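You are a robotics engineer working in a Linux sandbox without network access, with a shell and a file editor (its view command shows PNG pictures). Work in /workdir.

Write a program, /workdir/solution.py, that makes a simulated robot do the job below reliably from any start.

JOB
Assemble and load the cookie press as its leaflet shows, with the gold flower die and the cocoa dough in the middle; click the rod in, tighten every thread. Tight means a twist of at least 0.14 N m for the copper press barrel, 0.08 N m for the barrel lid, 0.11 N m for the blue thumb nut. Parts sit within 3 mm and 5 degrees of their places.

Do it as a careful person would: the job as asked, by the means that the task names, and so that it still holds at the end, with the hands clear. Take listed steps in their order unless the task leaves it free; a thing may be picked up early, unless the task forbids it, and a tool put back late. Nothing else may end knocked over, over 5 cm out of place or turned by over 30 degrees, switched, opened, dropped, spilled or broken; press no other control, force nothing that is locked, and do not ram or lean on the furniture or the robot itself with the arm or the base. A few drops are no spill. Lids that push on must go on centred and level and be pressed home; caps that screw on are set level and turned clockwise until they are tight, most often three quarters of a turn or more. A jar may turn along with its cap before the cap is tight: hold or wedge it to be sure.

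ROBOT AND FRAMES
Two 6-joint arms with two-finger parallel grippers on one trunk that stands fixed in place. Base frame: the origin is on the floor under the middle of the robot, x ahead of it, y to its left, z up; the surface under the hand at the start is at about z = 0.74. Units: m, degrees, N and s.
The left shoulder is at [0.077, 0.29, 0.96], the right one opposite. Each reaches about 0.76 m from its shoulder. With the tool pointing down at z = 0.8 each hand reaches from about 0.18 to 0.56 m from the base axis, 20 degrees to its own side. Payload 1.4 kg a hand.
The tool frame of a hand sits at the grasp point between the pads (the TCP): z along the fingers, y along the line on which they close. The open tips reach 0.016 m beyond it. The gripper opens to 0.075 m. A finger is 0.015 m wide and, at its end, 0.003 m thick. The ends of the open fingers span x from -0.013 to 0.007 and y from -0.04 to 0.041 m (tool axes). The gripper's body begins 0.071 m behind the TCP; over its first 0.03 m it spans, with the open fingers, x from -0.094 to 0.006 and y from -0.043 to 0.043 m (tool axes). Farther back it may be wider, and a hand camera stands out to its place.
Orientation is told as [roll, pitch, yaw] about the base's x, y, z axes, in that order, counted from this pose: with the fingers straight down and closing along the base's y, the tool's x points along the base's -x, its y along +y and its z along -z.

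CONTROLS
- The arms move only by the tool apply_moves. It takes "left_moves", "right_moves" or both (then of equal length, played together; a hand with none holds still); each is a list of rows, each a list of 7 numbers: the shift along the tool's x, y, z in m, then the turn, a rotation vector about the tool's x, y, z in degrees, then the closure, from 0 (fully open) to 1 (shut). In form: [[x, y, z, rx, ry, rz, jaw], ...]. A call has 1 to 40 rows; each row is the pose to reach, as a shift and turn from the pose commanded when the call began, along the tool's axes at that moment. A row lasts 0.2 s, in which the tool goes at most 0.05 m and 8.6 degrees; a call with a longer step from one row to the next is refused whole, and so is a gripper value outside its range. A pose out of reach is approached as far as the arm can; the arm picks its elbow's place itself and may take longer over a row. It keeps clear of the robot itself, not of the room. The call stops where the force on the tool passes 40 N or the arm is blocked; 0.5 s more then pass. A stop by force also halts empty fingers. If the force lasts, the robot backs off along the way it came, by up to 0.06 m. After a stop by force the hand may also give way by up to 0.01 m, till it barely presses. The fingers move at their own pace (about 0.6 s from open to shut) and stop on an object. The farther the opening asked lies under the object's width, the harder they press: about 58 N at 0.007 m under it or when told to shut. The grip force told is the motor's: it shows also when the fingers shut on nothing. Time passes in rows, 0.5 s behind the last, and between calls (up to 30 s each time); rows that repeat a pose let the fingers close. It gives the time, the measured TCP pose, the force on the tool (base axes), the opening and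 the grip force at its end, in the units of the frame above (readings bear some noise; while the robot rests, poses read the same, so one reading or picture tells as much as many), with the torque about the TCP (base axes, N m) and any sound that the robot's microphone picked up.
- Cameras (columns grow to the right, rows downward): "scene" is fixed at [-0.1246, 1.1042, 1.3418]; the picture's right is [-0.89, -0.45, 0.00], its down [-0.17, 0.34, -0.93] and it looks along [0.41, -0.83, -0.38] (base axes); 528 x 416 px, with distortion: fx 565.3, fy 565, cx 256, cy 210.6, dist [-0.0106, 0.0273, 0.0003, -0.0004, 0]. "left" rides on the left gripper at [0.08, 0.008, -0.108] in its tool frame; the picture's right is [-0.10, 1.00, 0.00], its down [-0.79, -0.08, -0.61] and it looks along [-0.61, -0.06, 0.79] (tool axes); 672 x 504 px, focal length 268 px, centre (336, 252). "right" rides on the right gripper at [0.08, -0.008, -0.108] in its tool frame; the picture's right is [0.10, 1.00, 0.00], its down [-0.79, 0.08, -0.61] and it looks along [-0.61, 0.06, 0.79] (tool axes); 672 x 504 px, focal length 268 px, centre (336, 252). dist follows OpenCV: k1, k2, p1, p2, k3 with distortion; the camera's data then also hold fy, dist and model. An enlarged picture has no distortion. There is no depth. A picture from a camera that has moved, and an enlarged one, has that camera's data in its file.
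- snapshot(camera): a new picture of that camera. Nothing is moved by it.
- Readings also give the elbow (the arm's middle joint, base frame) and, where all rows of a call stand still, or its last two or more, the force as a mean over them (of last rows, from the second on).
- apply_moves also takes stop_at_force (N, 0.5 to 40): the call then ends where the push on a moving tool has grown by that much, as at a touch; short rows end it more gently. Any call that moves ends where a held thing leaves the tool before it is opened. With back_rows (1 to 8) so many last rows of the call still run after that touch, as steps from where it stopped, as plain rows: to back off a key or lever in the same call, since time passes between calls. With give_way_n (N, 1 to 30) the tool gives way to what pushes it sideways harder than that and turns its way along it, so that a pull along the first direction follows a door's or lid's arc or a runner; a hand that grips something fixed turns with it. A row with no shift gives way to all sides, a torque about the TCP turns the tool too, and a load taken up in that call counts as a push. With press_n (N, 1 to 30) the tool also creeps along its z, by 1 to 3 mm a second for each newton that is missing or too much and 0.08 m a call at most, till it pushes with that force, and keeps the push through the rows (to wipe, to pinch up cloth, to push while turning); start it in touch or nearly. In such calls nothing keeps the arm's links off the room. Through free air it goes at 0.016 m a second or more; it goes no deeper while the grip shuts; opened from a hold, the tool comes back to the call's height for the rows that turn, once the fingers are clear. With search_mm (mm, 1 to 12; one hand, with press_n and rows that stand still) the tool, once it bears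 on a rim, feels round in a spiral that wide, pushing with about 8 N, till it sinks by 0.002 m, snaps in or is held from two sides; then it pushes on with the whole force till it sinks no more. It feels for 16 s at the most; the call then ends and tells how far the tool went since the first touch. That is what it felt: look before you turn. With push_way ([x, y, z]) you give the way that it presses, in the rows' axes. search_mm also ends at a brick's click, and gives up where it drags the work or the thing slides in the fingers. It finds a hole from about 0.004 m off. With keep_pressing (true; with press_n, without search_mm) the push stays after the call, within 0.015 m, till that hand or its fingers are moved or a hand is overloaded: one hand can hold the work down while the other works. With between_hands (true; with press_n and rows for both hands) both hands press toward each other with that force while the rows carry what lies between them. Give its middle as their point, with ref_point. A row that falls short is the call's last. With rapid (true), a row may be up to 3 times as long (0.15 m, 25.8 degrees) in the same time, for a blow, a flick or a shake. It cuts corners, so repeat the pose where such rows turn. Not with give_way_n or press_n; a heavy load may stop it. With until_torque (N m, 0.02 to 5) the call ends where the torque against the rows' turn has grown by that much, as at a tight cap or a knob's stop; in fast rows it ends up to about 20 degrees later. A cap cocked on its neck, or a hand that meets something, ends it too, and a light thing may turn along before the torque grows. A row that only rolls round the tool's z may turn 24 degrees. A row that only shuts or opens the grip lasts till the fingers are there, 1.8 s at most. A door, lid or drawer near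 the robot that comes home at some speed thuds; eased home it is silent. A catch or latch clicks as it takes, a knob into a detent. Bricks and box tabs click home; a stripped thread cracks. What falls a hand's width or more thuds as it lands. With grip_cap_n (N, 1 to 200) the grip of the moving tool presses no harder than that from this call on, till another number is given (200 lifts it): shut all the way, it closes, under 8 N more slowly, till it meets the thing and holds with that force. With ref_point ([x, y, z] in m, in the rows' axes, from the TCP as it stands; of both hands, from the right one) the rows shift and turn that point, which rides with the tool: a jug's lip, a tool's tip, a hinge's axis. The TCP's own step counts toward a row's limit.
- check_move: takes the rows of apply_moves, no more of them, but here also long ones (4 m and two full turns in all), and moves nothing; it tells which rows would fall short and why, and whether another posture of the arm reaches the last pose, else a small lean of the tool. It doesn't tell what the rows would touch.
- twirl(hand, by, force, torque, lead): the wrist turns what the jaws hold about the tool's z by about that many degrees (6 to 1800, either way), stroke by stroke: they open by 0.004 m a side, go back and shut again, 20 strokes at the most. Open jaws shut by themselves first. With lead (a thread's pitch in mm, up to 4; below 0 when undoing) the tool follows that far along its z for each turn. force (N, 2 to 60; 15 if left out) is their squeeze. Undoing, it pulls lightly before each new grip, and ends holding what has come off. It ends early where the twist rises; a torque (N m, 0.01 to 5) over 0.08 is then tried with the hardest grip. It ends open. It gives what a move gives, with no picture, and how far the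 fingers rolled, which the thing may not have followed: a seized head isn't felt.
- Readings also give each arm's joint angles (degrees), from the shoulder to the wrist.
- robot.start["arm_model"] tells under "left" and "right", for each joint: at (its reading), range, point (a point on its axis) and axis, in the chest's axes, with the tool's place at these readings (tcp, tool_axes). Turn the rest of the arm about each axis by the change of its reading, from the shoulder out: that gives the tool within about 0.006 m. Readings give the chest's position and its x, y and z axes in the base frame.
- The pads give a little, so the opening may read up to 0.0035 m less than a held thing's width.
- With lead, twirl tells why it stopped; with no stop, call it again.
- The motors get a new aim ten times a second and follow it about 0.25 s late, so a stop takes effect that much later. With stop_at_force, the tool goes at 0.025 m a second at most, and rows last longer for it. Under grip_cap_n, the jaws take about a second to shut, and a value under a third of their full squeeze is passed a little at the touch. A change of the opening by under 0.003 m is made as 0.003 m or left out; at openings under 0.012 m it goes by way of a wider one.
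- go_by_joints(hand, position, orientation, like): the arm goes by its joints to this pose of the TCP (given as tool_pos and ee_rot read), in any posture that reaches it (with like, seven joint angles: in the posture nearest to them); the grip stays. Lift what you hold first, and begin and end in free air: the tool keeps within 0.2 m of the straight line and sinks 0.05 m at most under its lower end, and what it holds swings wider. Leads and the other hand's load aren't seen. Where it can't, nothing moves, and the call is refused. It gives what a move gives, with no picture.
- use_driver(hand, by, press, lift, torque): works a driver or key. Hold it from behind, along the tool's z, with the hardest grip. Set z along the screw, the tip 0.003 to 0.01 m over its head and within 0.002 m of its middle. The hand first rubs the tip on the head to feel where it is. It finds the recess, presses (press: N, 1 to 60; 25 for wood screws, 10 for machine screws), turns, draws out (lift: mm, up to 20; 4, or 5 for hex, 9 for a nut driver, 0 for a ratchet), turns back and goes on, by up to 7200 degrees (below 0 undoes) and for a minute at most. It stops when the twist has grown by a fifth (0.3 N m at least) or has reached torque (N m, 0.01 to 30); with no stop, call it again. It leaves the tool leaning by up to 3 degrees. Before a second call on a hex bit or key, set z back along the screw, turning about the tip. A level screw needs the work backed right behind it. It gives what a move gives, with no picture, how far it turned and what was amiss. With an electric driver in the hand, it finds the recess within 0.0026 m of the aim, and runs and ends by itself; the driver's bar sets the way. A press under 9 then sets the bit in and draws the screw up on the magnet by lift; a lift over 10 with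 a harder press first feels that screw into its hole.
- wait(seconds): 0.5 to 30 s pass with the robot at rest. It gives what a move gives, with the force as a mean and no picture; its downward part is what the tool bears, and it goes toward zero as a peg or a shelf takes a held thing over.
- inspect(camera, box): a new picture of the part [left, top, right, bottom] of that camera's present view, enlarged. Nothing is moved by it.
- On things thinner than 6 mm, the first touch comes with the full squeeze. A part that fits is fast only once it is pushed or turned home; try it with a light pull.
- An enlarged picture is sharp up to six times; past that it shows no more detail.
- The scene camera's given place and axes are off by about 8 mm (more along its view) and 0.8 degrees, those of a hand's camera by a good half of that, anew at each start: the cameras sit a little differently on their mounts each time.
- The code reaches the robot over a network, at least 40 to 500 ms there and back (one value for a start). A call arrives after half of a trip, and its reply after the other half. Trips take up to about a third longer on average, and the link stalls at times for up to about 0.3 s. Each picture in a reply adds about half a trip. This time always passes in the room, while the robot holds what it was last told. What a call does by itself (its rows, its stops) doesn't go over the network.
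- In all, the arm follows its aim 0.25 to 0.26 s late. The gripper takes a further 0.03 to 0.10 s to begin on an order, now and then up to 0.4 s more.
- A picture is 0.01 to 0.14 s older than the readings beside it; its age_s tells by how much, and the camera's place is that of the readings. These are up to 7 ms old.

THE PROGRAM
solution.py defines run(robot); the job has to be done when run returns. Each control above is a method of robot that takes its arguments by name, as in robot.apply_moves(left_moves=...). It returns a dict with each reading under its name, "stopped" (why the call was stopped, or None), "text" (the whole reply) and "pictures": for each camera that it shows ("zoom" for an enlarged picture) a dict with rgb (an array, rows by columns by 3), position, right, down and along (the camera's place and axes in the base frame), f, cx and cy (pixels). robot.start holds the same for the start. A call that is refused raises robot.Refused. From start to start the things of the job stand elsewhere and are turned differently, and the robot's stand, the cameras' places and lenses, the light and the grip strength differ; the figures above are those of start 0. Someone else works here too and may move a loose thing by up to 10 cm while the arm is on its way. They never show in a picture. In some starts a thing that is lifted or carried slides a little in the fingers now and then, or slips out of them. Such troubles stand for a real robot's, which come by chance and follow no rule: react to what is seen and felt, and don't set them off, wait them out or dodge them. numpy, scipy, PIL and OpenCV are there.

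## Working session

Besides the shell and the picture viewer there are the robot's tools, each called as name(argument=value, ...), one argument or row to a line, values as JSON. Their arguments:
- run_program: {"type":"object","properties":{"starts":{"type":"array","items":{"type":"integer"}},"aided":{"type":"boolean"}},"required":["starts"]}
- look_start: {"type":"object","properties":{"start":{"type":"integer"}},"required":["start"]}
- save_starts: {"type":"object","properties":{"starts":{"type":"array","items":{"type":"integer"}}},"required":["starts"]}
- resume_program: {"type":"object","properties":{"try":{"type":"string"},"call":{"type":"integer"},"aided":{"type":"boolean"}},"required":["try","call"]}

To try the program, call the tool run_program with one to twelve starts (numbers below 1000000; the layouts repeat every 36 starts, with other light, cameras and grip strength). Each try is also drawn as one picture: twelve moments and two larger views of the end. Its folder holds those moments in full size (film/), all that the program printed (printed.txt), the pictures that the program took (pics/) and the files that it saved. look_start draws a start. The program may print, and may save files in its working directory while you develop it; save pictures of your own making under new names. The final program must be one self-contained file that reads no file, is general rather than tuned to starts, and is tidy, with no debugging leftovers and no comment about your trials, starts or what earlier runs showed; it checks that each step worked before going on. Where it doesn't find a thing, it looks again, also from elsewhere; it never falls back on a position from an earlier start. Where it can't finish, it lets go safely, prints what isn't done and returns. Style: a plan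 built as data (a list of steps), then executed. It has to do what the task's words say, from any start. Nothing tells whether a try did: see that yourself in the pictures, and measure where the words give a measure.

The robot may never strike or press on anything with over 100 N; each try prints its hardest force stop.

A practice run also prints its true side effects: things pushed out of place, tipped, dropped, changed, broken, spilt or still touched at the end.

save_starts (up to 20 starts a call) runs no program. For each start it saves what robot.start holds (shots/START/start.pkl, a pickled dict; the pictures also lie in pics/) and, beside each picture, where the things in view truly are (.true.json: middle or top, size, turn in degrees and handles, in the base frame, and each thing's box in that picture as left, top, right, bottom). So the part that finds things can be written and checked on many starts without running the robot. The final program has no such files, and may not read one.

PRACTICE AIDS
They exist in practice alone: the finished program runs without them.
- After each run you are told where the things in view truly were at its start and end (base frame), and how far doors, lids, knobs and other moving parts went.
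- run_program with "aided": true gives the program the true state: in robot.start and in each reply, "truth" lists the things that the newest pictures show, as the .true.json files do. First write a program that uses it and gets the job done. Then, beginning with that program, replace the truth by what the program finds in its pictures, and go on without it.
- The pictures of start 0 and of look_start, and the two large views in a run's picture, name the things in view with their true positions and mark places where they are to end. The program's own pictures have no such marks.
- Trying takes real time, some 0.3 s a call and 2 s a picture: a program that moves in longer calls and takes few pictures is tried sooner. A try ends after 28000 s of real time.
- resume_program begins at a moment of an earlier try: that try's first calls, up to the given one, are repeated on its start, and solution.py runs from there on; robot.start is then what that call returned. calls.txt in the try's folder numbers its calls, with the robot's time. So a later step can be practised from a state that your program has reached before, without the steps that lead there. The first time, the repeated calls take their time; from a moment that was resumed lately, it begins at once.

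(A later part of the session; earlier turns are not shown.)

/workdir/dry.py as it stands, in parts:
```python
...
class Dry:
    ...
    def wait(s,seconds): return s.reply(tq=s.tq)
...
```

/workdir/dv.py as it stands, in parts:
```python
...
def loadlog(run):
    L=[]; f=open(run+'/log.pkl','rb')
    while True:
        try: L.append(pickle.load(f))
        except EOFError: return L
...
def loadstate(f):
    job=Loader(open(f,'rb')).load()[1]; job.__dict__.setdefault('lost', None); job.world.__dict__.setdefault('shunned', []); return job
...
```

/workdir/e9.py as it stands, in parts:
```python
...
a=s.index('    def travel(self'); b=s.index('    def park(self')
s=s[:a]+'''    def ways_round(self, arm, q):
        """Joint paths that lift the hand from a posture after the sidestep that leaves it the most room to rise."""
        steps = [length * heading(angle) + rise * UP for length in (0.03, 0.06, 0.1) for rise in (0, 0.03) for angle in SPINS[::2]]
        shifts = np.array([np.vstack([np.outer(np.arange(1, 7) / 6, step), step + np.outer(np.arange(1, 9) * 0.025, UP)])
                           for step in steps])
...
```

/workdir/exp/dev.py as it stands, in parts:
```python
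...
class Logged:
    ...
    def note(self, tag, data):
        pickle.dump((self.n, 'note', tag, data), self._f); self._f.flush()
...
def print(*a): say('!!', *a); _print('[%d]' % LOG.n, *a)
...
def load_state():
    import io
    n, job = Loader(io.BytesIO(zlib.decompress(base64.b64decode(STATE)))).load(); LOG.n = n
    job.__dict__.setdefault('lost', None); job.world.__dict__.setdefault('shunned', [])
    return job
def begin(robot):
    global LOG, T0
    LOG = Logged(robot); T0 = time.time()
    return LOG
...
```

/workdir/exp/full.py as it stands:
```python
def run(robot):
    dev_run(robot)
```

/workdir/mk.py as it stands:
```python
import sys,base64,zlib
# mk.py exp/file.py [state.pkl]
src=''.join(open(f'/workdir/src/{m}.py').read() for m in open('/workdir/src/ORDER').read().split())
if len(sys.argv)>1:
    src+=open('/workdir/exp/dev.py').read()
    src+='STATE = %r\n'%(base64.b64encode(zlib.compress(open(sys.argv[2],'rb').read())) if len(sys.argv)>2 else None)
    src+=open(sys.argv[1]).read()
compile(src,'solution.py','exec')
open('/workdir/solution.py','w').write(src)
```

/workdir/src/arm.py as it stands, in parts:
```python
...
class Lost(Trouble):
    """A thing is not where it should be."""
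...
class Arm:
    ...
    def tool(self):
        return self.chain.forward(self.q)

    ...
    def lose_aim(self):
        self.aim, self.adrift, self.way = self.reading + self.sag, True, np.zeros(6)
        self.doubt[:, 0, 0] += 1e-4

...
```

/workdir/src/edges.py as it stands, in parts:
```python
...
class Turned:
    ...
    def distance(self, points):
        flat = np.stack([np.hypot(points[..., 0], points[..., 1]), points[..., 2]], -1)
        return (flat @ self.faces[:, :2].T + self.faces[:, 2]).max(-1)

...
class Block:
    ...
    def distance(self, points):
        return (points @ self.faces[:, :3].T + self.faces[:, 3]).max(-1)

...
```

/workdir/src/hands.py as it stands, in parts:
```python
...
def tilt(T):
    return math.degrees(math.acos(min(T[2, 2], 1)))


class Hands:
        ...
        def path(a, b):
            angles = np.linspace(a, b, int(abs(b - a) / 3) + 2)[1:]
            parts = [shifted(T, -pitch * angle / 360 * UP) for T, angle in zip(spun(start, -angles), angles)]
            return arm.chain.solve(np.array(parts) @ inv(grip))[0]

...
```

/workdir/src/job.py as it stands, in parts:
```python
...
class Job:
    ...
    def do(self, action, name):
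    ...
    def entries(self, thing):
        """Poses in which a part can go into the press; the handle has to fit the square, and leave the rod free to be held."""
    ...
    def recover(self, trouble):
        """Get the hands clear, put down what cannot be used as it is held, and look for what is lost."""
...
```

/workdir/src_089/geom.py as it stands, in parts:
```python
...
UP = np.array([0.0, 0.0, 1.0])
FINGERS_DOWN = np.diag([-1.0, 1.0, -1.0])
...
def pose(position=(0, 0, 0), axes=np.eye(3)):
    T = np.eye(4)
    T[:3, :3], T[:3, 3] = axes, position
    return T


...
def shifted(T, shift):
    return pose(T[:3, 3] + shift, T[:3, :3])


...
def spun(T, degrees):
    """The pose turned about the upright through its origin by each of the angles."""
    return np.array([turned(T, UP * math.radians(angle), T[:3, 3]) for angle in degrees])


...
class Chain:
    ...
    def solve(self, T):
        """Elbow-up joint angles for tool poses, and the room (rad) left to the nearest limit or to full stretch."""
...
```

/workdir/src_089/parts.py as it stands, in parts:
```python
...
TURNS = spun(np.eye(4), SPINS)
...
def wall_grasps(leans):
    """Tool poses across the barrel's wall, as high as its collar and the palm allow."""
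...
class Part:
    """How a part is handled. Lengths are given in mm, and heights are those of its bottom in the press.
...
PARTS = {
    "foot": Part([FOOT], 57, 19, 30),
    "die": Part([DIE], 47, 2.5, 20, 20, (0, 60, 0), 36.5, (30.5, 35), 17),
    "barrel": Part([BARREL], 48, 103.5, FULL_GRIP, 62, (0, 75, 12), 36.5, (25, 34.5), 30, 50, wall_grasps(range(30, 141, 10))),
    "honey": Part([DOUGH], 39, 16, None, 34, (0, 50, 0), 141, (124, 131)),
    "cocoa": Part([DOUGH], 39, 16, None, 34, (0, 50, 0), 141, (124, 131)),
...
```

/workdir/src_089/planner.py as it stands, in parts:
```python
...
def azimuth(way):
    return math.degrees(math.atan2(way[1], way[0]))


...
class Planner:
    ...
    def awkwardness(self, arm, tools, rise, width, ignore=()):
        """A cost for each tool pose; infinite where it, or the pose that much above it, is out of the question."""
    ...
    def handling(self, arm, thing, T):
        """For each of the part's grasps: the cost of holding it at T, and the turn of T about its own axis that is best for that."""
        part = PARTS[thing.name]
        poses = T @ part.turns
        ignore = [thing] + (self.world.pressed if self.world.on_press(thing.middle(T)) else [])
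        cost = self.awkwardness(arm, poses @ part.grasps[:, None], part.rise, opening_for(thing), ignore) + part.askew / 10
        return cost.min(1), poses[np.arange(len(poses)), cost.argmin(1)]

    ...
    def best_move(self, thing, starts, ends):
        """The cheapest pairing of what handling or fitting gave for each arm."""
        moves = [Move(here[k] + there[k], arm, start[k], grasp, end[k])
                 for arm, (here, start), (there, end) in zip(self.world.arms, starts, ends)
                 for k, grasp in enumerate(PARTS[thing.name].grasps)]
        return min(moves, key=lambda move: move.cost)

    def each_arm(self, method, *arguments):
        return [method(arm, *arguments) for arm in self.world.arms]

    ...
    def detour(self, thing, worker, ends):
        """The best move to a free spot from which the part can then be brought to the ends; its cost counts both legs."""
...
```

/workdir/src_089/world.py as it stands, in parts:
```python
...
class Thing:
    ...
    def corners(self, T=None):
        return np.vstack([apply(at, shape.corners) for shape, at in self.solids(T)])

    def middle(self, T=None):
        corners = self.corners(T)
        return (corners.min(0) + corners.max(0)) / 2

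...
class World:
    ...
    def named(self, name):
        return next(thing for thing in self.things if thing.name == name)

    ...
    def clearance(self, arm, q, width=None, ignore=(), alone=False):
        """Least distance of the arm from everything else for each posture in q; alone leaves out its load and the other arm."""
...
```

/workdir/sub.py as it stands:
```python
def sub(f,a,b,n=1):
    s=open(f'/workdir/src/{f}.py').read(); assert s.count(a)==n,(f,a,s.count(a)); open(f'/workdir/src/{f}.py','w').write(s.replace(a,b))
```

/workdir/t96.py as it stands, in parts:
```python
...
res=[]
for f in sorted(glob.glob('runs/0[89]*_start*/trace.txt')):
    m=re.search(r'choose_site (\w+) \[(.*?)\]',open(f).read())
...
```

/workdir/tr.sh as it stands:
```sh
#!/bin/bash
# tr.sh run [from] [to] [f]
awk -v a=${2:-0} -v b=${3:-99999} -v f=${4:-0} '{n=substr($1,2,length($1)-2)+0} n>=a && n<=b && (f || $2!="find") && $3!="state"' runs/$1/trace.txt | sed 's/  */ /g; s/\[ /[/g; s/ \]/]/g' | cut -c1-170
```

```bash
cd /workdir && cat src/sight.py src/eyes.py src/shapes.py
```

```text
CELL = 0.003
GRID = np.dstack(np.meshgrid(np.arange(0.12, 0.9, CELL), np.arange(-0.42, 0.68, CELL), indexing="ij"))


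def over(value, limit, softness=0.06):
    return 0.5 + 0.5 * np.tanh((value - limit) / softness)


def from_above(picture, height):
    """The picture laid on a level plane: colours (red/green, blue/green, brightness; logs, the table's taken off) and weights."""
    if height not in picture.maps:
        points = np.dstack([GRID, np.full(GRID.shape[:2], TABLE + height)])
        seen = apply(inv(picture.T), points)
        pixels = picture.project(seen)
        shown = picture.shows(pixels) & (seen[..., 2] > 0.03) & ~picture.hides(pixels)
        far = np.linalg.norm(seen, axis=-1)
        weight = shown * ((picture.T[2, 3] - TABLE) / far) ** 3 * 0.3 / far
        r, g, b = np.moveaxis(np.log(picture.sample(picture.smooth(), pixels) + 8), -1, 0)
        colour = np.dstack([r - g, b - g, (r + g + b) / 3])
        middle = shown & (np.abs(GRID - [0.43, 0.15]) < [0.17, 0.28]).all(-1)
        colour -= np.median(colour[middle], 0) if middle.sum() > 300 else np.nan
        picture.maps[height] = np.float16(np.nan_to_num(colour)), np.float16(weight * np.isfinite(colour[..., 0]))
    return picture.maps[height]


def colour_map(pictures, height, test):
    """How far each cell passes a colour test, over all the pictures, and how well it was seen."""
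    passed = weight = np.float32(0)
    for picture in pictures:
        colour, own = map(np.float32, from_above(picture, height))
        passed, weight = passed + test(*np.moveaxis(colour, -1, 0)) * own, weight + own
    return passed / (weight + 1e-3), weight


def patches(pictures, look, count, near=None):
    """Level poses (best first) at which a patch of the look's colour and size stands out from what is round it."""
    share, _ = colour_map(pictures, look.height, look.colour)
    length, width = look.size
    half = int((length / 2 + 0.02) / CELL)
    offsets = np.dstack(np.mgrid[-half:half + 1, -half:half + 1]) * CELL
    yaws = np.radians(np.arange(0, 180, 1 / length if length > width else 180))
    scores = []
    for yaw in yaws:
        along, across = np.moveaxis(np.abs(offsets @ rot(yaw * UP)[:2, :2]), -1, 0)
        out = np.hypot(np.maximum(along - (length - width) / 2, 0), across) - width / 2
        inside, rim = out < -0.001, (out > 0.004) & (out < 0.016)
        scores.append(cv2.filter2D(share, -1, (inside / inside.sum() - rim / rim.sum()).astype(np.float32)))
    best, way = np.max(scores, 0), np.argmax(scores, 0)
    if near is not None:
        best[np.linalg.norm(GRID - near[0][:2], axis=-1) > near[1]] = 0
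    found = []
    while len(found) < count and best.max() > 0.15:
        at = np.unravel_index(best.argmax(), best.shape)
        found.append((pose([*GRID[at], TABLE], rot(yaws[way[at]] * UP)), best[at]))
        best[np.linalg.norm(GRID - GRID[at], axis=-1) < 0.4 * length + 0.01] = 0
    return found


class Look:
    """How a thing shows from above: a test of its colour, its size and the height it shows at (mm), the least merit
    with which a patch counts as this thing, and the ways it may lie."""

    def __init__(self, colour, size, height, least, lies=(np.eye(4),)):
        self.colour, self.least, self.lies = colour, least, lies
        self.size, self.height = np.array(size) / 1000, height / 1000


def blue(r, b, light):
    return over(b - r, 0.45)


def wooden(r, b, light):
    return over(r - b, 0.35) * over(-r, -0.36)


def bare(r, b, light):
    return over(-abs(r - b), -0.07, 0.02) * over(light, -0.7)


def lying(radius, length, slope):
    """The two ways in which a round thing lies along x, with its own x down."""
    flat = pose([0, 0, radius], rot([0, math.radians(90 - slope), 0])) @ pose([0, 0, -length / 2])
    return flat, pose(axes=rot(math.pi * UP)) @ flat


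LOOKS = {
    "foot": Look(blue, (80, 80), 12, 0.57),
    "lid": Look(blue, (56, 56), 12, 0.57),
    "nut": Look(blue, (27, 27), 12, 0.65),
    "die holder": Look(lambda r, b, light: over(r - b, 0.12) / 2 + over(r - b, 0.35) / 2, (248, 60), 12, 0.64),
    "die": Look(lambda r, b, light: over(-b - r, 0.3), (47, 47), 25, 0.6),
    "plate": Look(lambda r, b, light: np.clip(0.4 + 2.5 * light + 2 * np.clip(r - b, -0.2, 0.2), -0.5, 1), (164, 164), 10, 0.7),
    "cocoa": Look(lambda r, b, light: over(r, 0.19) * over(-light, 0.22, 0.1), (39, 39), 25, 0.78),
    "honey": Look(lambda r, b, light: over(-b, 0.22) * over(light, -0.15, 0.1), (39, 39), 25, 0.7),
    "barrel": Look(lambda r, b, light: over(r, 0.33) * over(-b, 0.22), (118, 50), 25, 0.6, lying(0.0252, 0.112, 1.5)),
    "rod holder": Look(wooden, (62, 62), 25, 0.8, spun(np.eye(4), range(0, 90, 10))),
    "handle": Look(lambda r, b, light: over(r, 0.17) * over(-light, 0.05, 0.1), (88, 20), 12, 0.74),
    "piston": Look(lambda r, b, light: np.clip(0.5 + 1.5 * light, -1, 1.5) * over(-abs(r - b), -0.2), (41, 41), 12, 0.62),
}


SURVEY = {
    "left": [(2, 14, 76, 71, 101, -87), (60, -7, 109, 74, 119, -69), (13, 2, 91, 80, 92, -13), (12, 23, 65, 81, 83, -13),
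             (38, -6, 85, 81, 98, 21), (-3, 8, 88, 77, 81, 34), (22, -10, 101, 81, 87, 39), (40, 11, 85, 80, 94, 73),
             (3, 20, 61, 80, 74, 83), (10, 46, 58, 76, 90, 55), (45, 45, 58, 76, 100, -40), (-11, 45, 60, 80, 75, -80)],
    "right": [(45, 1, 101, 51, 112, -82), (62, 8, 82, 64, 114, -80), (20, 11, 72, 78, 87, -47), (37, 20, 69, 76, 88, -16),
              (41, 37, 41, 81, 76, 37), (34, 28, 60, 81, 66, 50), (39, 18, 76, 79, 80, 50), (13, 9, 88, 70, 60, 53),
              (58, 20, 66, 74, 90, 54), (35, 46, 58, 76, 90, 55), (57, 45, 58, 76, 100, -40), (22, 45, 60, 80, 75, -80)],
}
FROM_AFAR = np.array([0.003, 0.003, 0.0015, 0.01, 0.01, 0.12])
DIE_SEATS = [pose([x, 0, 0.02]) for x in (-0.08, 0, 0.08)]


class Eyes:
    """Finding the things on the table."""

    def __init__(self, world):
        self.world = world

    def look_round(self, arm, postures):
        pictures = []
        self.world.park(self.world.other(arm))
        for q in np.radians(postures):
            if not arm.held:
                arm.open_on_the_way(0.075)
            if self.world.clearance(arm, q[None])[0] > 0.03:
                self.world.travel(arm, arm.chain.forward(q))
                pictures.append(arm.picture())
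        return pictures

    def landmark(self, thing, pictures):
        """Sightings of a thing in pictures whose poses are still some degrees off: those on which most of them agree."""
        found = []
        for picture in pictures:
            for T, score in patches([picture], LOOKS[thing.name], 2):
                way = T[:3, 3] - picture.T[:3, 3]
                side = unit(np.cross(way, UP))
                thing.T = T
                fit = self.world.find(picture, thing, [0.004, 0.004, 0.06 * np.linalg.norm(way), 0.04, 0.04, 0.04],
                                      np.array([side, np.cross(unit(way), side), unit(way)]).T, count=2)
                if fit and fit.support > 0.55:
                    found.append((picture, fit, score * (fit.support - 0.5)))
        thing.T = None
        if not found:
            return []
        places = np.array([fit.T[:2, 3] for _, fit, _ in found])
        near = spatial.distance.cdist(places, places) < 0.045
        agreed = near[np.argmax(near @ [weight for _, _, weight in found])]
        thing.T = pose([*np.median(places[agreed], 0), TABLE])
        return [(picture, thing, apply(inv(picture.T), thing.middle(fit.T))) for (picture, fit, _), ok in zip(found, agreed) if ok]

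    def fits(self, thing, T, pictures, count):
        """Fits of a thing, put at T, in the pictures that show that place best."""
        i, j = np.rint((T[:2, 3] - GRID[0, 0]) / CELL).astype(int).clip(8, np.array(GRID.shape[:2]) - 9)
        weights = [from_above(picture, 0.012)[1][i - 8:i + 9, j - 8:j + 9].min() for picture in pictures]
        thing.T = T
        found = [(pictures[k], self.world.find(pictures[k], thing, FROM_AFAR, count=1))
                 for k in np.argsort(weights)[::-1][:count] if weights[k] > 0]
        return [(picture, fit) for picture, fit in found if fit]

    def weigh(self, thing, guess, pictures):
        """How well the edges bear out a thing near a guessed pose, and the pose that they agree on."""
        found = [fit for _, fit in self.fits(thing, guess, pictures, 5)]
        if not found:
            return 0.0, guess
        turn = np.median([rotvec(fit.T[:3, :3] @ guess[:3, :3].T)[2] for fit in found])
        shift = np.median([thing.middle(fit.T) for fit in found], 0) - thing.middle(guess)
        return np.mean([fit.merit for fit in found]), shifted(turned(guess, turn * UP, thing.middle(guess)), shift * [1, 1, 0])

    def search(self, thing, pictures, near=None):
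        """Find a thing by its colour and check it by its edges; near is a place and a distance to keep to."""
        look, before = LOOKS[thing.name], thing.T
        taken = [other for other in self.world.standing() if other is not thing and other.name not in BEDS.get(thing.name, ())
                 and not (thing.name == "foot" and other in self.world.pressed)]
        best = look.least, None
        for T, score in patches(pictures, look, 10, near):
            if any(other.distance(T[:3, 3] + look.height * UP) < 0.004 for other in taken):
                continue
            T = shifted(T, self.world.ground(thing, T[:3, 3]) * UP)
            tries = [self.weigh(thing, T @ lie, pictures) for lie in look.lies]
            tries.append(self.weigh(thing, max(tries, key=first)[1], pictures))
            best = max(best, *[(merit + 0.2 * score, T) for merit, T in tries], key=first)
            if best[0] > 0.88:
                break
        thing.T = before
        if best[1] is not None:
            self.world.move(thing, best[1])
        return best[1] is not None

    def look_for(self, thing):
        """Find a thing again, from those postures first that look at where it was."""
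        last, pictures = thing.middle(), []

        def askance(arm, posture):
            seen = apply(inv(arm.chain.forward(np.radians(posture)) @ arm.mount), last)
            return np.linalg.norm(seen[:2]) / max(seen[2], 0.01) + 4 * np.linalg.norm(seen)

        views = {arm: sorted(SURVEY[arm.side], key=lambda posture: askance(arm, posture)) for arm in self.world.arms}
        nearer, farther = sorted(views, key=lambda arm: (bool(arm.held), askance(arm, views[arm][0])))
        for arm, postures, near in ((nearer, views[nearer][:4], (last, 0.14)), (nearer, views[nearer][4:], (last, 0.25)),
                                    (farther, views[farther], None)):
            pictures += self.look_round(arm, postures)
            if pictures and self.search(thing, pictures, near):
                return True
        return False

    def take_stock(self, pictures):
        """Calibrate the arms and find everything in the pictures. Gives the names of what is missing."""
        world = self.world
        world.things = [Thing(name) for name in ("foot", "lid", "nut")]
        sightings = [sighting for thing in world.things for sighting in self.landmark(thing, pictures)]
        if len(sightings) < 8:
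            return ["foot"]
        world.calibrate(sightings, pictures)
        world.things, missing = [], []
        for name in ("die holder", "plate", "cocoa", "honey", "honey", "foot", "lid", "nut", "barrel", "rod holder", "handle", "piston"):
            thing = Thing(name)
            if name == "die holder":
                thing.body += [(DIE, seat) for seat in DIE_SEATS]
            bed = [other for other in world.things if other.name in BEDS.get(name, ())]
            if not self.search(thing, pictures, (bed[0].T[:3, 3], 0.075) if bed else None):
                missing.append(name)
                continue
            world.things.append(thing)
            if name == "die holder":
                self.sort_dies(thing, pictures)
            if name == "rod holder":
                world.things.append(Thing("rod", shifted(thing.T, 0.008 * UP)))
        marks = [thing for thing in world.things if thing.name not in ("rod", "barrel", "plate", "die holder")]
        world.calibrate([(picture, thing, apply(inv(picture.T), thing.middle(fit.T))) for thing in marks
                         for picture, fit in self.fits(thing, thing.T, pictures, 24) if fit.support > 0.55], pictures)
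        for thing in world.things:
            if thing.name in ("barrel", "plate", "die holder"):
                self.search(thing, pictures, (thing.middle(), 0.03))
        if not missing:
            world.named("rod").T[:2, 3] = world.named("rod holder").T[:2, 3]
        self.map_table(pictures)
        return missing

    def sort_dies(self, holder, pictures):
        gold = colour_map(pictures, LOOKS["die"].height, LOOKS["die"].colour)[0]
        seats = [holder.T @ seat for seat in DIE_SEATS]
        seats.sort(key=lambda T: -gold[np.linalg.norm(GRID - T[:2, 3], axis=-1) < 0.02].mean())
        holder.body = holder.body[:1]
        self.world.things += [Thing(name, T) for name, T in zip(("die", "other die", "other die"), seats)]

    def map_table(self, pictures):
        """The table's outline, and blocks for whatever else stands on it: a large one is the leaflet, leaning back."""
        share, weight = colour_map(pictures, 0.0, bare)
        free = cv2.morphologyEx(np.uint8(share > 0.5), cv2.MORPH_OPEN, np.ones((5, 5)))
        labels, _ = ndimage.label(free)
        top = labels == np.argmax(np.bincount(labels[labels > 0]))
        self.world.table = spatial.ConvexHull(GRID[top]).equations
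        known = np.zeros(top.shape, np.uint8)
        for thing in self.world.things:
            cv2.fillConvexPoly(known, cv2.convexHull(np.int32((thing.corners()[:, :2] - GRID[0, 0]) / CELL)[:, ::-1].copy()), 1)
        rest = (share < 0.3) & (weight > 0.05) & (self.world.inside(GRID) > 0.006) & (cv2.dilate(known, np.ones((7, 7))) == 0)
        labels, count = ndimage.label(cv2.morphologyEx(np.uint8(rest), cv2.MORPH_OPEN, np.ones((9, 9))))
        for cells in (GRID[labels == k + 1] for k in range(count)):
            plan = cells[spatial.ConvexHull(cells).vertices] * 1000
            height = 265 if np.ptp(cells[:, 1]) > 0.25 and len(cells) * CELL ** 2 > 0.025 else 45
            corners = np.vstack([np.c_[plan, np.zeros(len(plan))], np.c_[plan + [0.55 * height, 0], np.full(len(plan), height)]])
            self.world.things.append(Thing("clutter", pose(TABLE * UP), [Block(corners)]))


def rounded(length, width, radius):
    a = np.radians([0, 30, 60, 90])
    corner = np.array([length, width]) / 2 - radius + radius * np.stack([np.cos(a), np.sin(a)], 1)
    half = np.vstack([corner, corner[::-1] * [-1, 1]])
    return np.vstack([half, -half])


def rectangle(length, width):
    return np.array([(1, 1), (-1, 1), (-1, -1), (1, -1)]) * [length / 2, width / 2]


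def ring(middle, radius):
    loop = [middle + radius * heading(angle) for angle in range(0, 361, 30)]
    return list(zip(loop, loop[1:]))


FOOT = Turned([(39, 0), (40, 0), (40, 3), (28.5, 15.6), (28.5, 32), (27.5, 33), (25.7, 33), (24.5, 31.5), (24.5, 17),
               (20, 17), (20, 13), (25, 13)], [1, 2, 5, 6, 9, 10], [2, 3])
DIE = Turned([(0, 0), (22.5, 0), (23.5, 1), (23.5, 6.8), (20.3, 6.8), (20.3, 1.9), (0, 1.9)], [2, 3, 4, 5], [2])
HOLES = Lines(1000 * DIE.corners, sum((ring(1.9 * UP + 10.4 * heading(a), 3.5) for a in range(0, 360, 60)), ring(1.9 * UP, 2.95)))
BARREL = Turned([(22, 0), (23.2, 0), (23.7, 0.9), (23.7, 9), (24, 9.2), (24, 97.5), (26.5, 100), (24, 101), (24, 111.3),
                 (23.3, 112), (22, 112)], [0, 2, 6, 7, 9, 10], [4, 7])
DOUGH = Turned([(0, 0), (18, 0), (19.5, 1.6), (19.5, 25.2), (18.3, 28.6), (10, 29.7), (0, 30)], [], [2], soft=[1, 2, 3, 4])
PISTON = Turned([(0, 0), (19.5, 0), (20.5, 1.4), (20.5, 10), (19.5, 11), (9, 11), (9, 26), (6.35, 26), (5.3, 25), (5.3, 11),
                 (0, 11)], [2, 3, 4, 6, 7, 8], [2, 5])
SHAFT = Turned([(0, 0), (5, 0), (5, 71.9), (0, 71.9)], [1, 2], [1])
SQUARE = prism(rectangle(7.07, 7.07), 72, 82, uprights=True, floor=False)
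STUD = Turned([(0, 82.1), (2.85, 82.1), (2.85, 84.5), (2.85, 92.5), (2, 94), (0, 94)], [4], [2, 3])
LID = Turned([(25, 0), (27, 0), (28.2, 1.5), (28.2, 12.8), (26.7, 15.4), (10.9, 15.4), (9.9, 22.3), (6.5, 22.3), (5.6, 21.3),
              (5.6, 12), (25, 12)], [4, 5, 6, 7, 8], [2], soft=[1, 2, 3])
HANDLE = prism(rounded(88, 20, 8), 0, 12, [rectangle(9, 9)])
NUT = Turned([(0, 0), (11.5, 0), (12.6, 1.5), (12.6, 12.7), (11.5, 14.7), (6, 16.8), (0, 17)], [], [2], soft=[1, 2, 3, 4, 5])
PLATE = Turned([(0, 0), (62, 0), (83, 8), (83, 11), (76, 11), (60, 3.7), (0, 3.7)], [3], [])
ROD_HOLDER = prism(rectangle(56, 56), 0, 32, uprights=True)
DIE_HOLDER = prism(rectangle(236, 60), 0, 12, uprights=True)
SHELF = prism(rectangle(320, 920), 800, 850)
```

```bash
cd /workdir && ./tr.sh 093_start80 135 150 1 | cut -c1-160 | head; cat > t97.py <<'E'
from dv import *
L=loadlog('runs/093_start80')
F=[d for n,name,tag,d in L if name=='note' and tag=='find' and n>135 and d['name']=='barrel' and d['T'] is not None]
T=max(F,key=lambda d:d['support'])['T']
job=loadstate('runs/093_start80/state_03.pkl'); W=job.world; P=job.planner
b=W.named('barrel'); print('was',b.middle(),azimuth(b.T[:3,2])); b.T=T; print('now',b.middle(),azimuth(b.T[:3,2]))
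for t in W.things:
    if t.name=='clutter': print(t.corners().min(0),t.corners().max(0),t.distance(b.corners()).min())
part=PARTS['barrel']; arm=W.left
for g in part.grasps:
    tools=T@TURNS@g; k=np.argmin(np.abs(tools[:,2,1])+(tools[:,2,2]>0.1)); tool=tools[k]
    q,room=arm.chain.solve(np.array([tool,shifted(tool,0.05*UP)]))
    print('lean %.0f'%tilt(tool@pose(axes=FINGERS_DOWN)),'room',room,'clear',W.clearance(arm,q,0.064,ignore=[b],alone=True))
E
python3 t97.py
```

```text
[135] STOPPED stopped in row 8 (left hand): the held thing left the tool; the commanded pose is now the measured one
[135] !! insert barrel: the left arm was stopped: stopped in row 8 (left hand): the held thing left the tool; the commanded pose is now the measured one
[148] !! insert barrel: neither hand can get at the barrel
[148] !! insert barrel: neither hand can get at the barrel
[148] !! insert barrel: neither hand can get at the barrel
[148] !! insert barrel: neither hand can get at the barrel
[148] !! insert barrel: neither hand can get at the barrel
[148] Traceback (most recent call last):
[149] !! Not done from insert barrel
was [0.65 0.34 0.77] 81.42809895905508
now [0.67 0.33 0.77] -104.9364890012809
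[0.56 0.49 0.74] [0.66 0.67 0.79] 0.11542349325670886
[0.65 0.57 0.74] [0.77 0.67 0.79] 0.18317780580505677
[ 0.72 -0.17  0.74] [1.02 0.25 1.  ] 0.06909415050617751
[0.73 0.57 0.74] [0.89 0.67 0.79] 0.18317780580505677
[0.81 0.55 0.74] [0.89 0.59 0.79] 0.18681359798083086
lean 49 room [-0.55 -0.6 ] clear [0.02 0.04]
lean 39 room [-0.61 -0.68] clear [0.01 0.04]
lean 29 room [-0.7  -0.78] clear [0.01 0.03]
lean 19 room [-0.67 -0.72] clear [0.01 0.04]
lean 19 room [-0.82 -0.91] clear [0.01 0.02]
lean 9 room [-0.74 -0.82] clear [0.01 0.04]
lean 9 room [-0.97 -1.05] clear [-0.    0.02]
lean 1 room [-0.84 -0.92] clear [0.01 0.03]
lean 1 room [-1.14 -1.22] clear [-0.01  0.02]
lean 11 room [-0.96 -1.05] clear [-0.    0.02]
lean 11 room [-1.34 -1.41] clear [-0.01  0.02]
lean 21 room [-1.13 -1.22] clear [-0.01  0.02]
lean 21 room [-1.56 -1.61] clear [-0.01  0.02]
lean 31 room [-1.34 -1.42] clear [-0.01  0.02]
lean 31 room [-1.8  -1.83] clear [-0.    0.02]
lean 41 room [-1.65 -1.71] clear [-0.01  0.02]
lean 41 room [-2.14 -2.13] clear [0.   0.03]
lean 51 room [-2.   -2.05] clear [-0.    0.02]
lean 51 room [-2.5  -2.46] clear [-0.    0.03]
```

View /workdir/runs/093_start80/film.png

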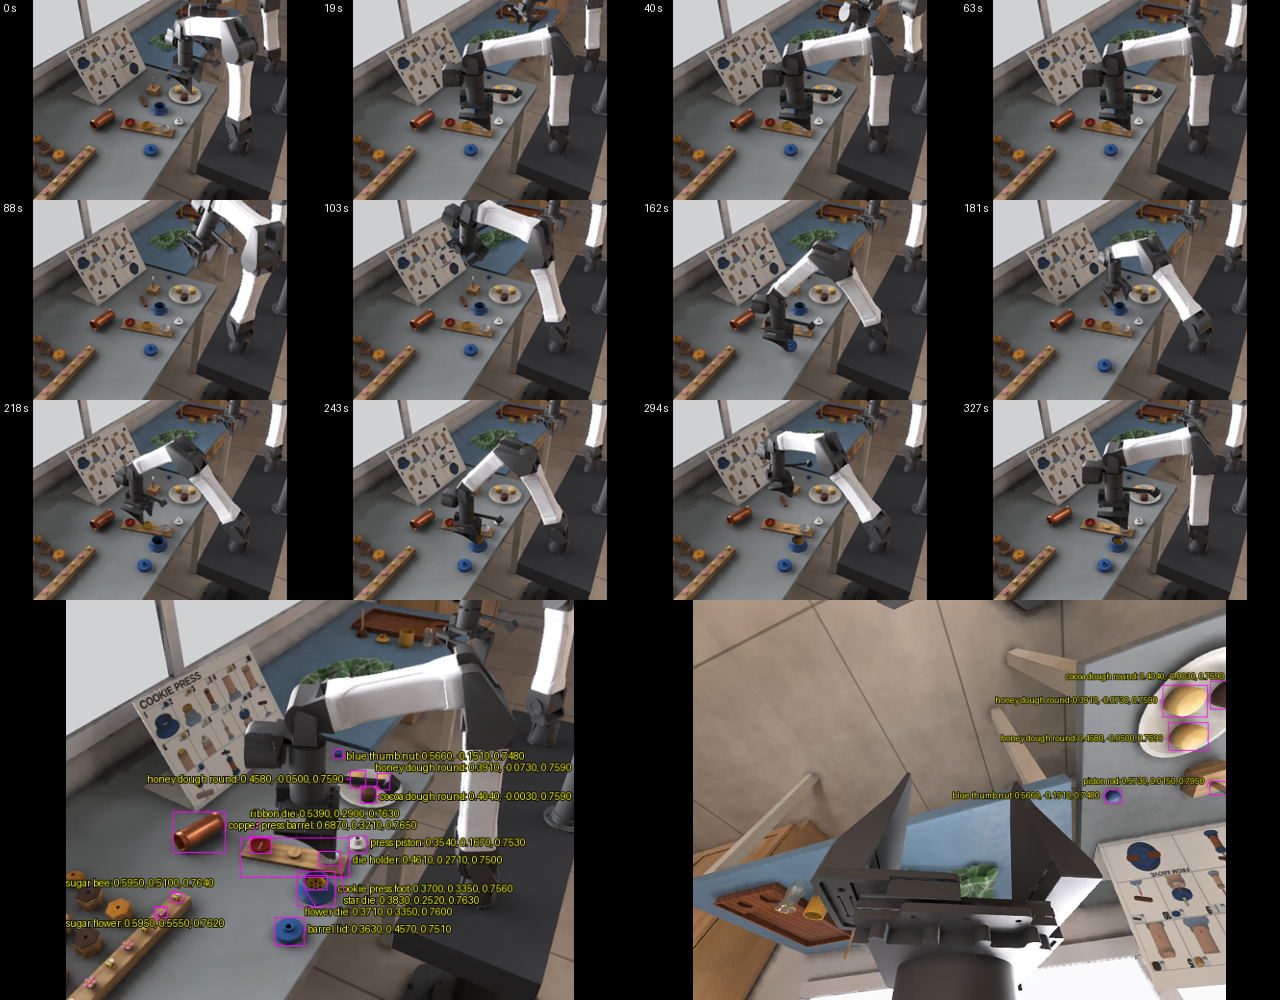

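```bash
cd /workdir && cat > t97.py <<'E'
from dv import *
L=loadlog('runs/093_start80')
F=[d for n,name,tag,d in L if name=='note' and tag=='find' and n>135 and d['name']=='barrel' and d['T'] is not None]
T=max(F,key=lambda d:d['support'])['T']
job=loadstate('runs/093_start80/state_03.pkl'); W=job.world; P=job.planner
b=W.named('barrel'); b.T=T; print(b.middle()*1000)
part=PARTS['barrel']; arm=W.left
fine=spun(np.eye(4),np.arange(0,360,5))
for x in (0.675,0.687,0.70,0.715,0.73):
  b.T=shifted(T,[x-b.middle(T)[0],0,0])
  out=[]
  for back in (0,0.006,0.011):
    for op in (0.064,0.056):
      c=P.awkwardness(arm,b.T@fine@(part.grasps@pose([0,0,-back]))[:,None],0.03,op,[b]); out.append(c.min())
  print(x,np.array(out))
E
python3 t97.py; cat > t98.py <<'E'
from dv import *
import re
ims=[]
for run in sorted(glob.glob('runs/0[89]*')):
    if not os.path.exists(run+'/trace.txt'): continue
    s=open(run+'/trace.txt').read()
    for c in re.findall(r'\[(\d+)\] !! insert (?:honey|cocoa): .*held thing left',s):
        t=[int(k) for k in re.findall(r'\[(\d+)\]\s+take (?:honey|cocoa)',s) if int(k)>int(c)]
        if not t: continue
        fs=[f for f in sorted(glob.glob(run+'/fit_*.jpg')) if int(c)<int(f[-7:-4])<=t[0]]
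        if fs:
            for f in (fs[0],fs[-1]):
                im=cv2.resize(cv2.imread(f),(336,252)); cv2.putText(im,run[5:]+' '+f[-7:-4],(5,20),0,0.6,(0,0,255),2); ims.append(im)
while len(ims)%4: ims.append(ims[0]*0)
cv2.imwrite('v/a.png',np.vstack([np.hstack(ims[i:i+4]) for i in range(0,len(ims),4)]))
E
python3 t98.py
```

```text
[673.97 326.95 766.15]
0.675 [6.5  5.84 4.73 4.54 4.17 4.07]
0.687 [8.42 6.87 5.37 5.04 4.63 4.47]
0.7 [11.13  8.97  6.58  5.95  5.46  5.2 ]
0.715 [  inf 11.6   7.29  6.6   6.    5.72]
0.73 [  inf 16.56  8.98  7.69  7.02  6.57]
```

View /workdir/v/a.png

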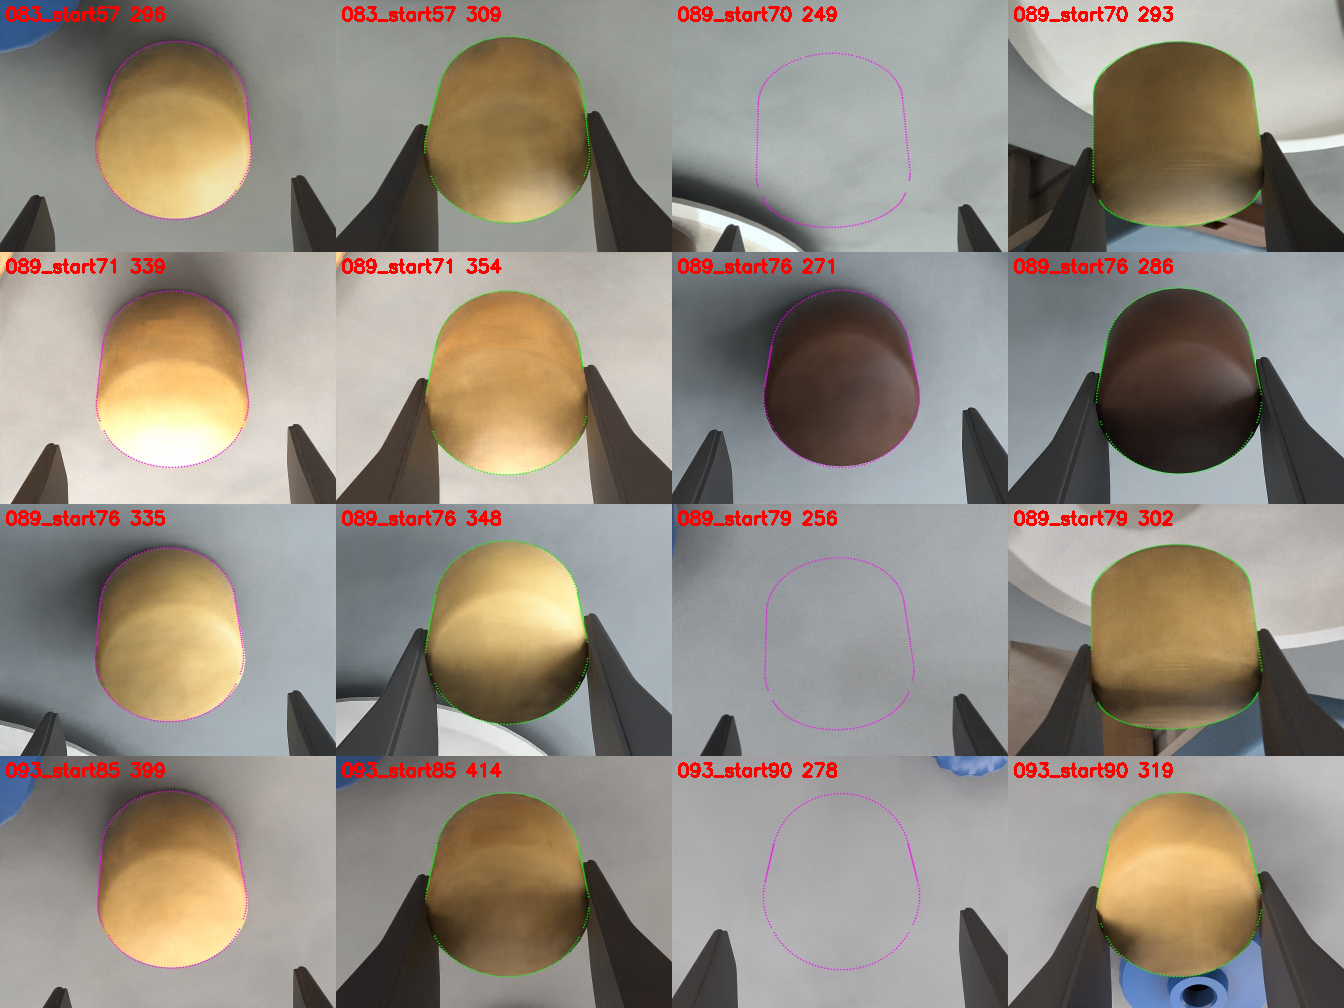

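```bash
cd /workdir && cat > t97.py <<'E'
from dv import *
L=loadlog('runs/093_start80')
F=[d for n,name,tag,d in L if name=='note' and tag=='find' and n>135 and d['name']=='barrel' and d['T'] is not None]
job=loadstate('runs/093_start80/state_03.pkl'); W=job.world; P=job.planner
b=W.named('barrel')
for d in F: print(d['n'],b.middle(d['T'])*1000,'%.0f %.2f'%(azimuth(d['T'][:3,2]),d['support']))
T=max(F,key=lambda d:d['support'])['T']
part=PARTS['barrel']; arm=W.left
for x in (0.675,0.687,0.70,0.715,0.73):
  b.T=shifted(T,[x-b.middle(T)[0],0,0])
  c=P.handling(arm,b,b.T)[0]
  ends = P.each_arm(P.fitting, b, job.entries(b))
  print(x,c.min(),P.best_move(b, P.each_arm(P.handling, b, b.T), ends).cost,P.detour(b,job.worker,ends).cost)
E
python3 t97.py
```

```text
148 [673.91 322.72 765.04] 78 0.62
148 [673.97 326.95 766.15] -105 0.65
148 [673.36 322.27 764.52] -103 0.57
148 [675.68 326.53 764.51] -103 0.63
148 [676.71 322.32 765.79] 76 0.61
148 [694.49 381.13 766.6 ] 63 0.17
148 [690.57 381.01 765.21] 63 0.08
148 [694.6  378.34 766.73] 59 0.21
148 [692.1  380.28 766.13] 63 0.17
148 [694.79 382.74 767.17] -122 0.15
148 [690.81 377.42 766.14] -119 0.19
148 [696.03 384.58 767.31] -121 0.16
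148 [691.2  378.59 766.08] -119 0.19
148 [664.58 268.95 766.23] 97 0.12
148 [665.79 268.53 766.15] -86 0.07
148 [664.76 266.09 765.7 ] -89 0.23
148 [668.79 265.3  766.06] -86 0.27
148 [664.64 268.43 765.93] -81 0.17
148 [664.7  268.43 766.19] -87 0.07
148 [664.32 267.18 765.95] -89 0.20
148 [667.66 264.24 766.  ] -86 0.25
148 [663.71 271.19 765.83] -81 0.21
0.675 18.439074588219064 23.749643008810768 23.812816325958988
0.687 inf inf inf
0.7 inf inf inf
0.715 inf inf inf
0.73 inf inf inf
```

```bash
cd /workdir && python3 - <<'E'
from sub import sub
sub('parts','''def wall_grasps(leans):
    """Tool poses across the barrel's wall, as high as its collar and the palm allow."""''','''def wall_grasps(leans, ahead):
    """Tool poses across the barrel's wall, as high as its collar and the palm allow, with its axis that far ahead of the TCP."""''')
sub('parts','height * UP - 0.001 * axes[:, 2]','height * UP - ahead * axes[:, 2]')
sub('parts','30, 50, wall_grasps(range(30, 141, 10))),','''30, 50,
                   np.vstack([wall_grasps(range(30, 141, 10), 0.001), wall_grasps((70, 90, 110), 0.009)])),''')
E
python3 t97.py | tail -5; (python3 dry.py $(seq 0 17) > d1.txt & python3 dry.py $(seq 18 35) > d2.txt; wait); cat d1.txt d2.txt | cut -c1-210 | grep -c FAIL; cat d1.txt d2.txt | grep "out of range" | head; cat d1.txt d2.txt | sed 's/ hon.*//' | cut -c1-120
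```

```text
0.675 5.59674135641772 23.749643008810768 18.10334193995282
0.687 5.90420839262961 inf 18.626769954990614
0.7 5.979840278204242 inf 18.674720487507066
0.715 7.441070107544713 inf 20.190833576708606
0.73 inf inf inf
0
0 13s 860 1224 foo:L0/2 l@0.37,0.24 die:L0/3 bar:L38/14 <235>
1 15s 933 1368 foo:L45/13 l@0.37,0.17 die:L0/3 bar:L36/21 bar:L39/15 <235>
2 16s 919 1337 foo:L0/2 l@0.37,0.23 die:L0/3 bar:L2/19 bar:L48/14 <235>
3 13s 903 1295 lid:L0/6 foo:L0/2 l@0.37,0.24 die:L0/3 bar:L38/13 <235>
4 17s 875 1265 foo:L0/2 l@0.37,0.29 die:L0/3 bar:L48/13 <235>
5 19s 906 1323 foo:R20/7 foo:L0/2 l@0.31,0.35 die:L0/3 bar:L38/13 <235>
6 18s 906 1296 foo:L0/2 l@0.31,0.17 die:L0/3 bar:L39/13 <235>
7 18s 906 1314 bar:L2/5 foo:L10/3 l@0.34,0.19 die:L0/3 bar:L48/13 <235>
8 12s 908 1341 lid:L0/6 foo:L0/2 l@0.36,0.34 die:L0/3 bar:L30/18 bar:L48/13 <235>
9 20s 925 1356 foo:L0/2 l@0.34,0.18 die:L0/3 bar:L21/20 bar:R49/15 <235>
10 16s 921 1339 pis:L0/5 foo:L27/6 l@0.35,0.18 die:L0/3 bar:L2/18 bar:L49/13 <235>
11 15s 892 1270 foo:L0/2 l@0.32,0.16 die:L0/3 bar:L48/13 <235>
12 11s 877 1260 foo:L0/2 l@0.36,0.24 die:L0/3 bar:L50/15 <235>
13 14s 874 1247 foo:L0/2 l@0.34,0.34 die:L0/3 bar:L48/13 <235>
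14 16s 900 1332 foo:L0/2 l@0.34,0.16 die:L0/3 bar:R38/15 <235>
15 14s 893 1287 foo:L20/4 l@0.34,0.17 die:L0/3 bar:L48/13 <235>
16 12s 879 1236 foo:L0/2 l@0.35,0.18 die:L0/3 bar:L38/14 <235>
17 15s 883 1283 foo:L10/4 l@0.31,0.32 die:L0/3 bar:L2/19 bar:L49/13 <235>
18 16s 940 1393 nut:L0/7 foo:L27/6 l@0.41,0.19 die:L0/5 bar:L38/13 <235>
19 14s 910 1332 foo:L0/3 l@0.36,0.34 die:L0/3 bar:L48/13 <235>
20 15s 891 1278 foo:L0/2 l@0.36,0.23 die:L0/3 bar:L38/13 <235>
21 14s 962 1401 bar:L2/5 nut:L0/7 foo:L20/4 l@0.36,0.23 die:L0/3 bar:L48/13 <235>
22 16s 904 1311 foo:L0/2 l@0.37,0.24 die:L0/3 bar:L2/18 bar:L49/13 <235>
23 15s 904 1318 foo:L0/2 l@0.36,0.31 die:L0/3 bar:L2/18 bar:L38/13 <235>
24 15s 895 1290 foo:L0/2 l@0.35,0.34 die:L0/3 bar:L2/17 bar:L48/13 <235>
25 16s 897 1290 lid:L0/6 foo:L10/3 l@0.37,0.25 die:L0/3 bar:L48/14 <235>
26 14s 890 1299 foo:L0/2 l@0.40,0.28 die:L0/3 bar:L35/22 bar:L38/15 <235>
27 16s 894 1287 pis:L0/5 foo:L0/2 l@0.36,0.26 die:L0/3 bar:L48/13 <235>
28 13s 859 1207 foo:L10/4 l@0.32,0.24 die:L0/3 bar:L38/13 <235>
29 15s 885 1276 lid:L0/6 foo:L0/2 l@0.36,0.25 die:L0/3 bar:L48/13 <235>
30 17s 878 1264 foo:L0/2 l@0.37,0.28 die:L0/3 bar:L48/14 <235>
31 13s 896 1302 lid:L0/6 foo:L0/2 l@0.36,0.30 die:L0/3 bar:L48/13 <235>
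32 13s 872 1237 nut:L0/7 foo:L0/2 l@0.36,0.30 die:L0/3 bar:L38/14 <235>
33 18s 904 1316 foo:L0/2 l@0.37,0.22 die:L0/3 bar:L2/17 bar:L48/13 <235>
34 17s 917 1372 pis:L0/5 foo:L10/3 l@0.41,0.24 die:L0/3 bar:L48/14 <235>
35 16s 881 1262 foo:L20/5 l@0.40,0.18 die:L0/3 bar:L11/20 bar:L49/14 <235>
```

```bash
cd /workdir && grep -n askew src/*.py | cut -c1-80 && python3 - <<'E'
from sub import sub
sub('parts','''30, 50,
                   np.vstack([wall_grasps(range(30, 141, 10), 0.001), wall_grasps((70, 90, 110), 0.009)])),''','30, 50),')
sub('parts','"barrel": Part(','"barrel": Tube(')
sub('parts','''        self.turns, self.askew = np.array([TURNS] * len(self.grasps)), np.zeros(len(TURNS))
''','''        self.turns, self.dislike = np.array([TURNS] * len(self.grasps)), np.zeros((len(self.grasps), 1))


class Tube(Part):
    """A part that is taken across its wall; with the ends of the fingers only where the hand cannot get nearer."""

    def __init__(self, *arguments):
        full, shallow = wall_grasps(range(30, 141, 10), 0.001), wall_grasps((70, 90, 110), 0.009)
        super().__init__(*arguments, np.vstack([full, shallow]))
        self.dislike[len(full):] = 5
''')
sub('parts','self.askew = np.tile(np.abs(angles), 2)','self.dislike = np.tile(np.abs(angles), 2) / 10')
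sub('planner',' + part.askew / 10',' + part.dislike')
E
python3 t97.py | tail -5; python3 dry.py 2 9 35 | sed 's/ hon.*//'; cat > exp/r80.py <<'E'
def run(robot):
    robot = begin(robot)
    job = load_state()
    for arm in job.world.arms: arm.note(robot.wait(seconds=0.5)); arm.lose_aim()
    job.world.left.jaw = 1.0
    job.part = job.world.named('barrel')
    job.recover(Lost(job.part, 'there'))
    job.do('insert', 'barrel')
E
python3 mk.py exp/r80.py runs/093_start80/state_03.pkl
```

```text
src/parts.py:48:        self.turns, self.askew = np.array([TURNS] * len(self.gra
src/parts.py:52:    """A part that is not round. It can be taken by an end too, 
src/parts.py:62:        self.askew = np.tile(np.abs(angles), 2)
src/planner.py:54:        cost = self.awkwardness(arm, poses @ part.grasps[:, No
src/planner.py:144:        askew = np.abs(wrap(np.subtract.outer(handles, [azimu
src/planner.py:145:        costs = np.where(askew < 30, costs + (askew / 18) ** 
0.675 10.59674135641772 23.749643008810768 21.10334193995282
0.687 10.90420839262961 inf 21.626769954990614
0.7 10.979840278204243 inf 21.67472048750707
0.715 12.441070107544714 inf 23.190833576708606
0.73 inf inf inf
2 13s 919 1336 foo:L0/2 l@0.37,0.23 die:L0/3 bar:L9/19 bar:L48/14 <235>
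9 16s 925 1356 foo:L0/2 l@0.34,0.18 die:L0/3 bar:L21/20 bar:R49/15 <235>
35 11s 881 1262 foo:L20/5 l@0.40,0.18 die:L0/3 bar:L11/20 bar:L49/14 <235>
```

resume_program(
  try="093_start80",
  call=135,
)

```text
start 80: the program ran to its end; ended at 433 s after 81 calls; force stops 0; side effects: none; picture: runs/105_start80/film.png
truly, at the start (base frame, m): cookie press foot middle [0.473, 0.13, 0.756], turned 169.0 degrees; flower die middle [0.461, 0.271, 0.763], turned -76.0 degrees; honey dough round middle [0.458, -0.05, 0.759], turned -101.0 degrees; cocoa dough round middle [0.404, -0.003, 0.759], turned -101.0 degrees; honey dough round middle [0.391, -0.073, 0.759], turned -101.0 degrees; press piston middle [0.354, 0.167, 0.753], turned 146.0 degrees; press handle middle [0.578, 0.109, 0.746], turned -42.0 degrees; copper press barrel middle [0.659, 0.335, 0.765], turned -100.0 degrees; piston rod middle [0.573, 0.015, 0.795], turned -85.0 degrees; barrel lid middle [0.382, 0.377, 0.751], turned 170.0 degrees; blue thumb nut middle [0.566, -0.151, 0.748], turned 143.0 degrees; star die middle [0.383, 0.252, 0.763], turned -76.0 degrees; dough plate middle [0.418, -0.042, 0.746], turned -101.0 degrees; die holder middle [0.461, 0.271, 0.75], turned -76.0 degrees; ribbon die middle [0.539, 0.29, 0.763], turned -76.0 degrees; rod holder middle [0.573, 0.015, 0.756], turned -85.0 degrees
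truly, at the end (base frame, m): cookie press foot middle [0.373, 0.333, 0.756], turned -83.0 degrees; flower die middle [0.372, 0.334, 0.76], turned -60.0 degrees; honey dough round middle [0.458, -0.05, 0.759], turned -101.0 degrees; cocoa dough round middle [0.404, -0.003, 0.759], turned -101.0 degrees; honey dough round middle [0.391, -0.073, 0.759], turned -101.0 degrees; press piston middle [0.354, 0.167, 0.753], turned 146.0 degrees; press handle middle [0.578, 0.109, 0.746], turned -42.0 degrees; copper press barrel middle [0.373, 0.333, 0.826], turned 21.0 degrees; piston rod middle [0.573, 0.015, 0.795], turned -85.0 degrees; barrel lid middle [0.363, 0.457, 0.751], turned -175.0 degrees; blue thumb nut middle [0.566, -0.151, 0.748], turned 143.0 degrees; star die middle [0.383, 0.252, 0.763], turned -76.0 degrees; die holder middle [0.461, 0.271, 0.75], turned -76.0 degrees; ribbon die middle [0.539, 0.29, 0.763], turned -76.0 degrees; sugar bee middle [0.595, 0.51, 0.764], turned 0.0 degrees; sugar flower middle [0.595, 0.555, 0.762], turned 0.0 degrees
```

```bash
cd /workdir && cp -r src src_105 && python3 mk.py exp/full.py && df -h . | tail -1
```

```text
/dev/vda        252G  8.2G   74G  10% /
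```

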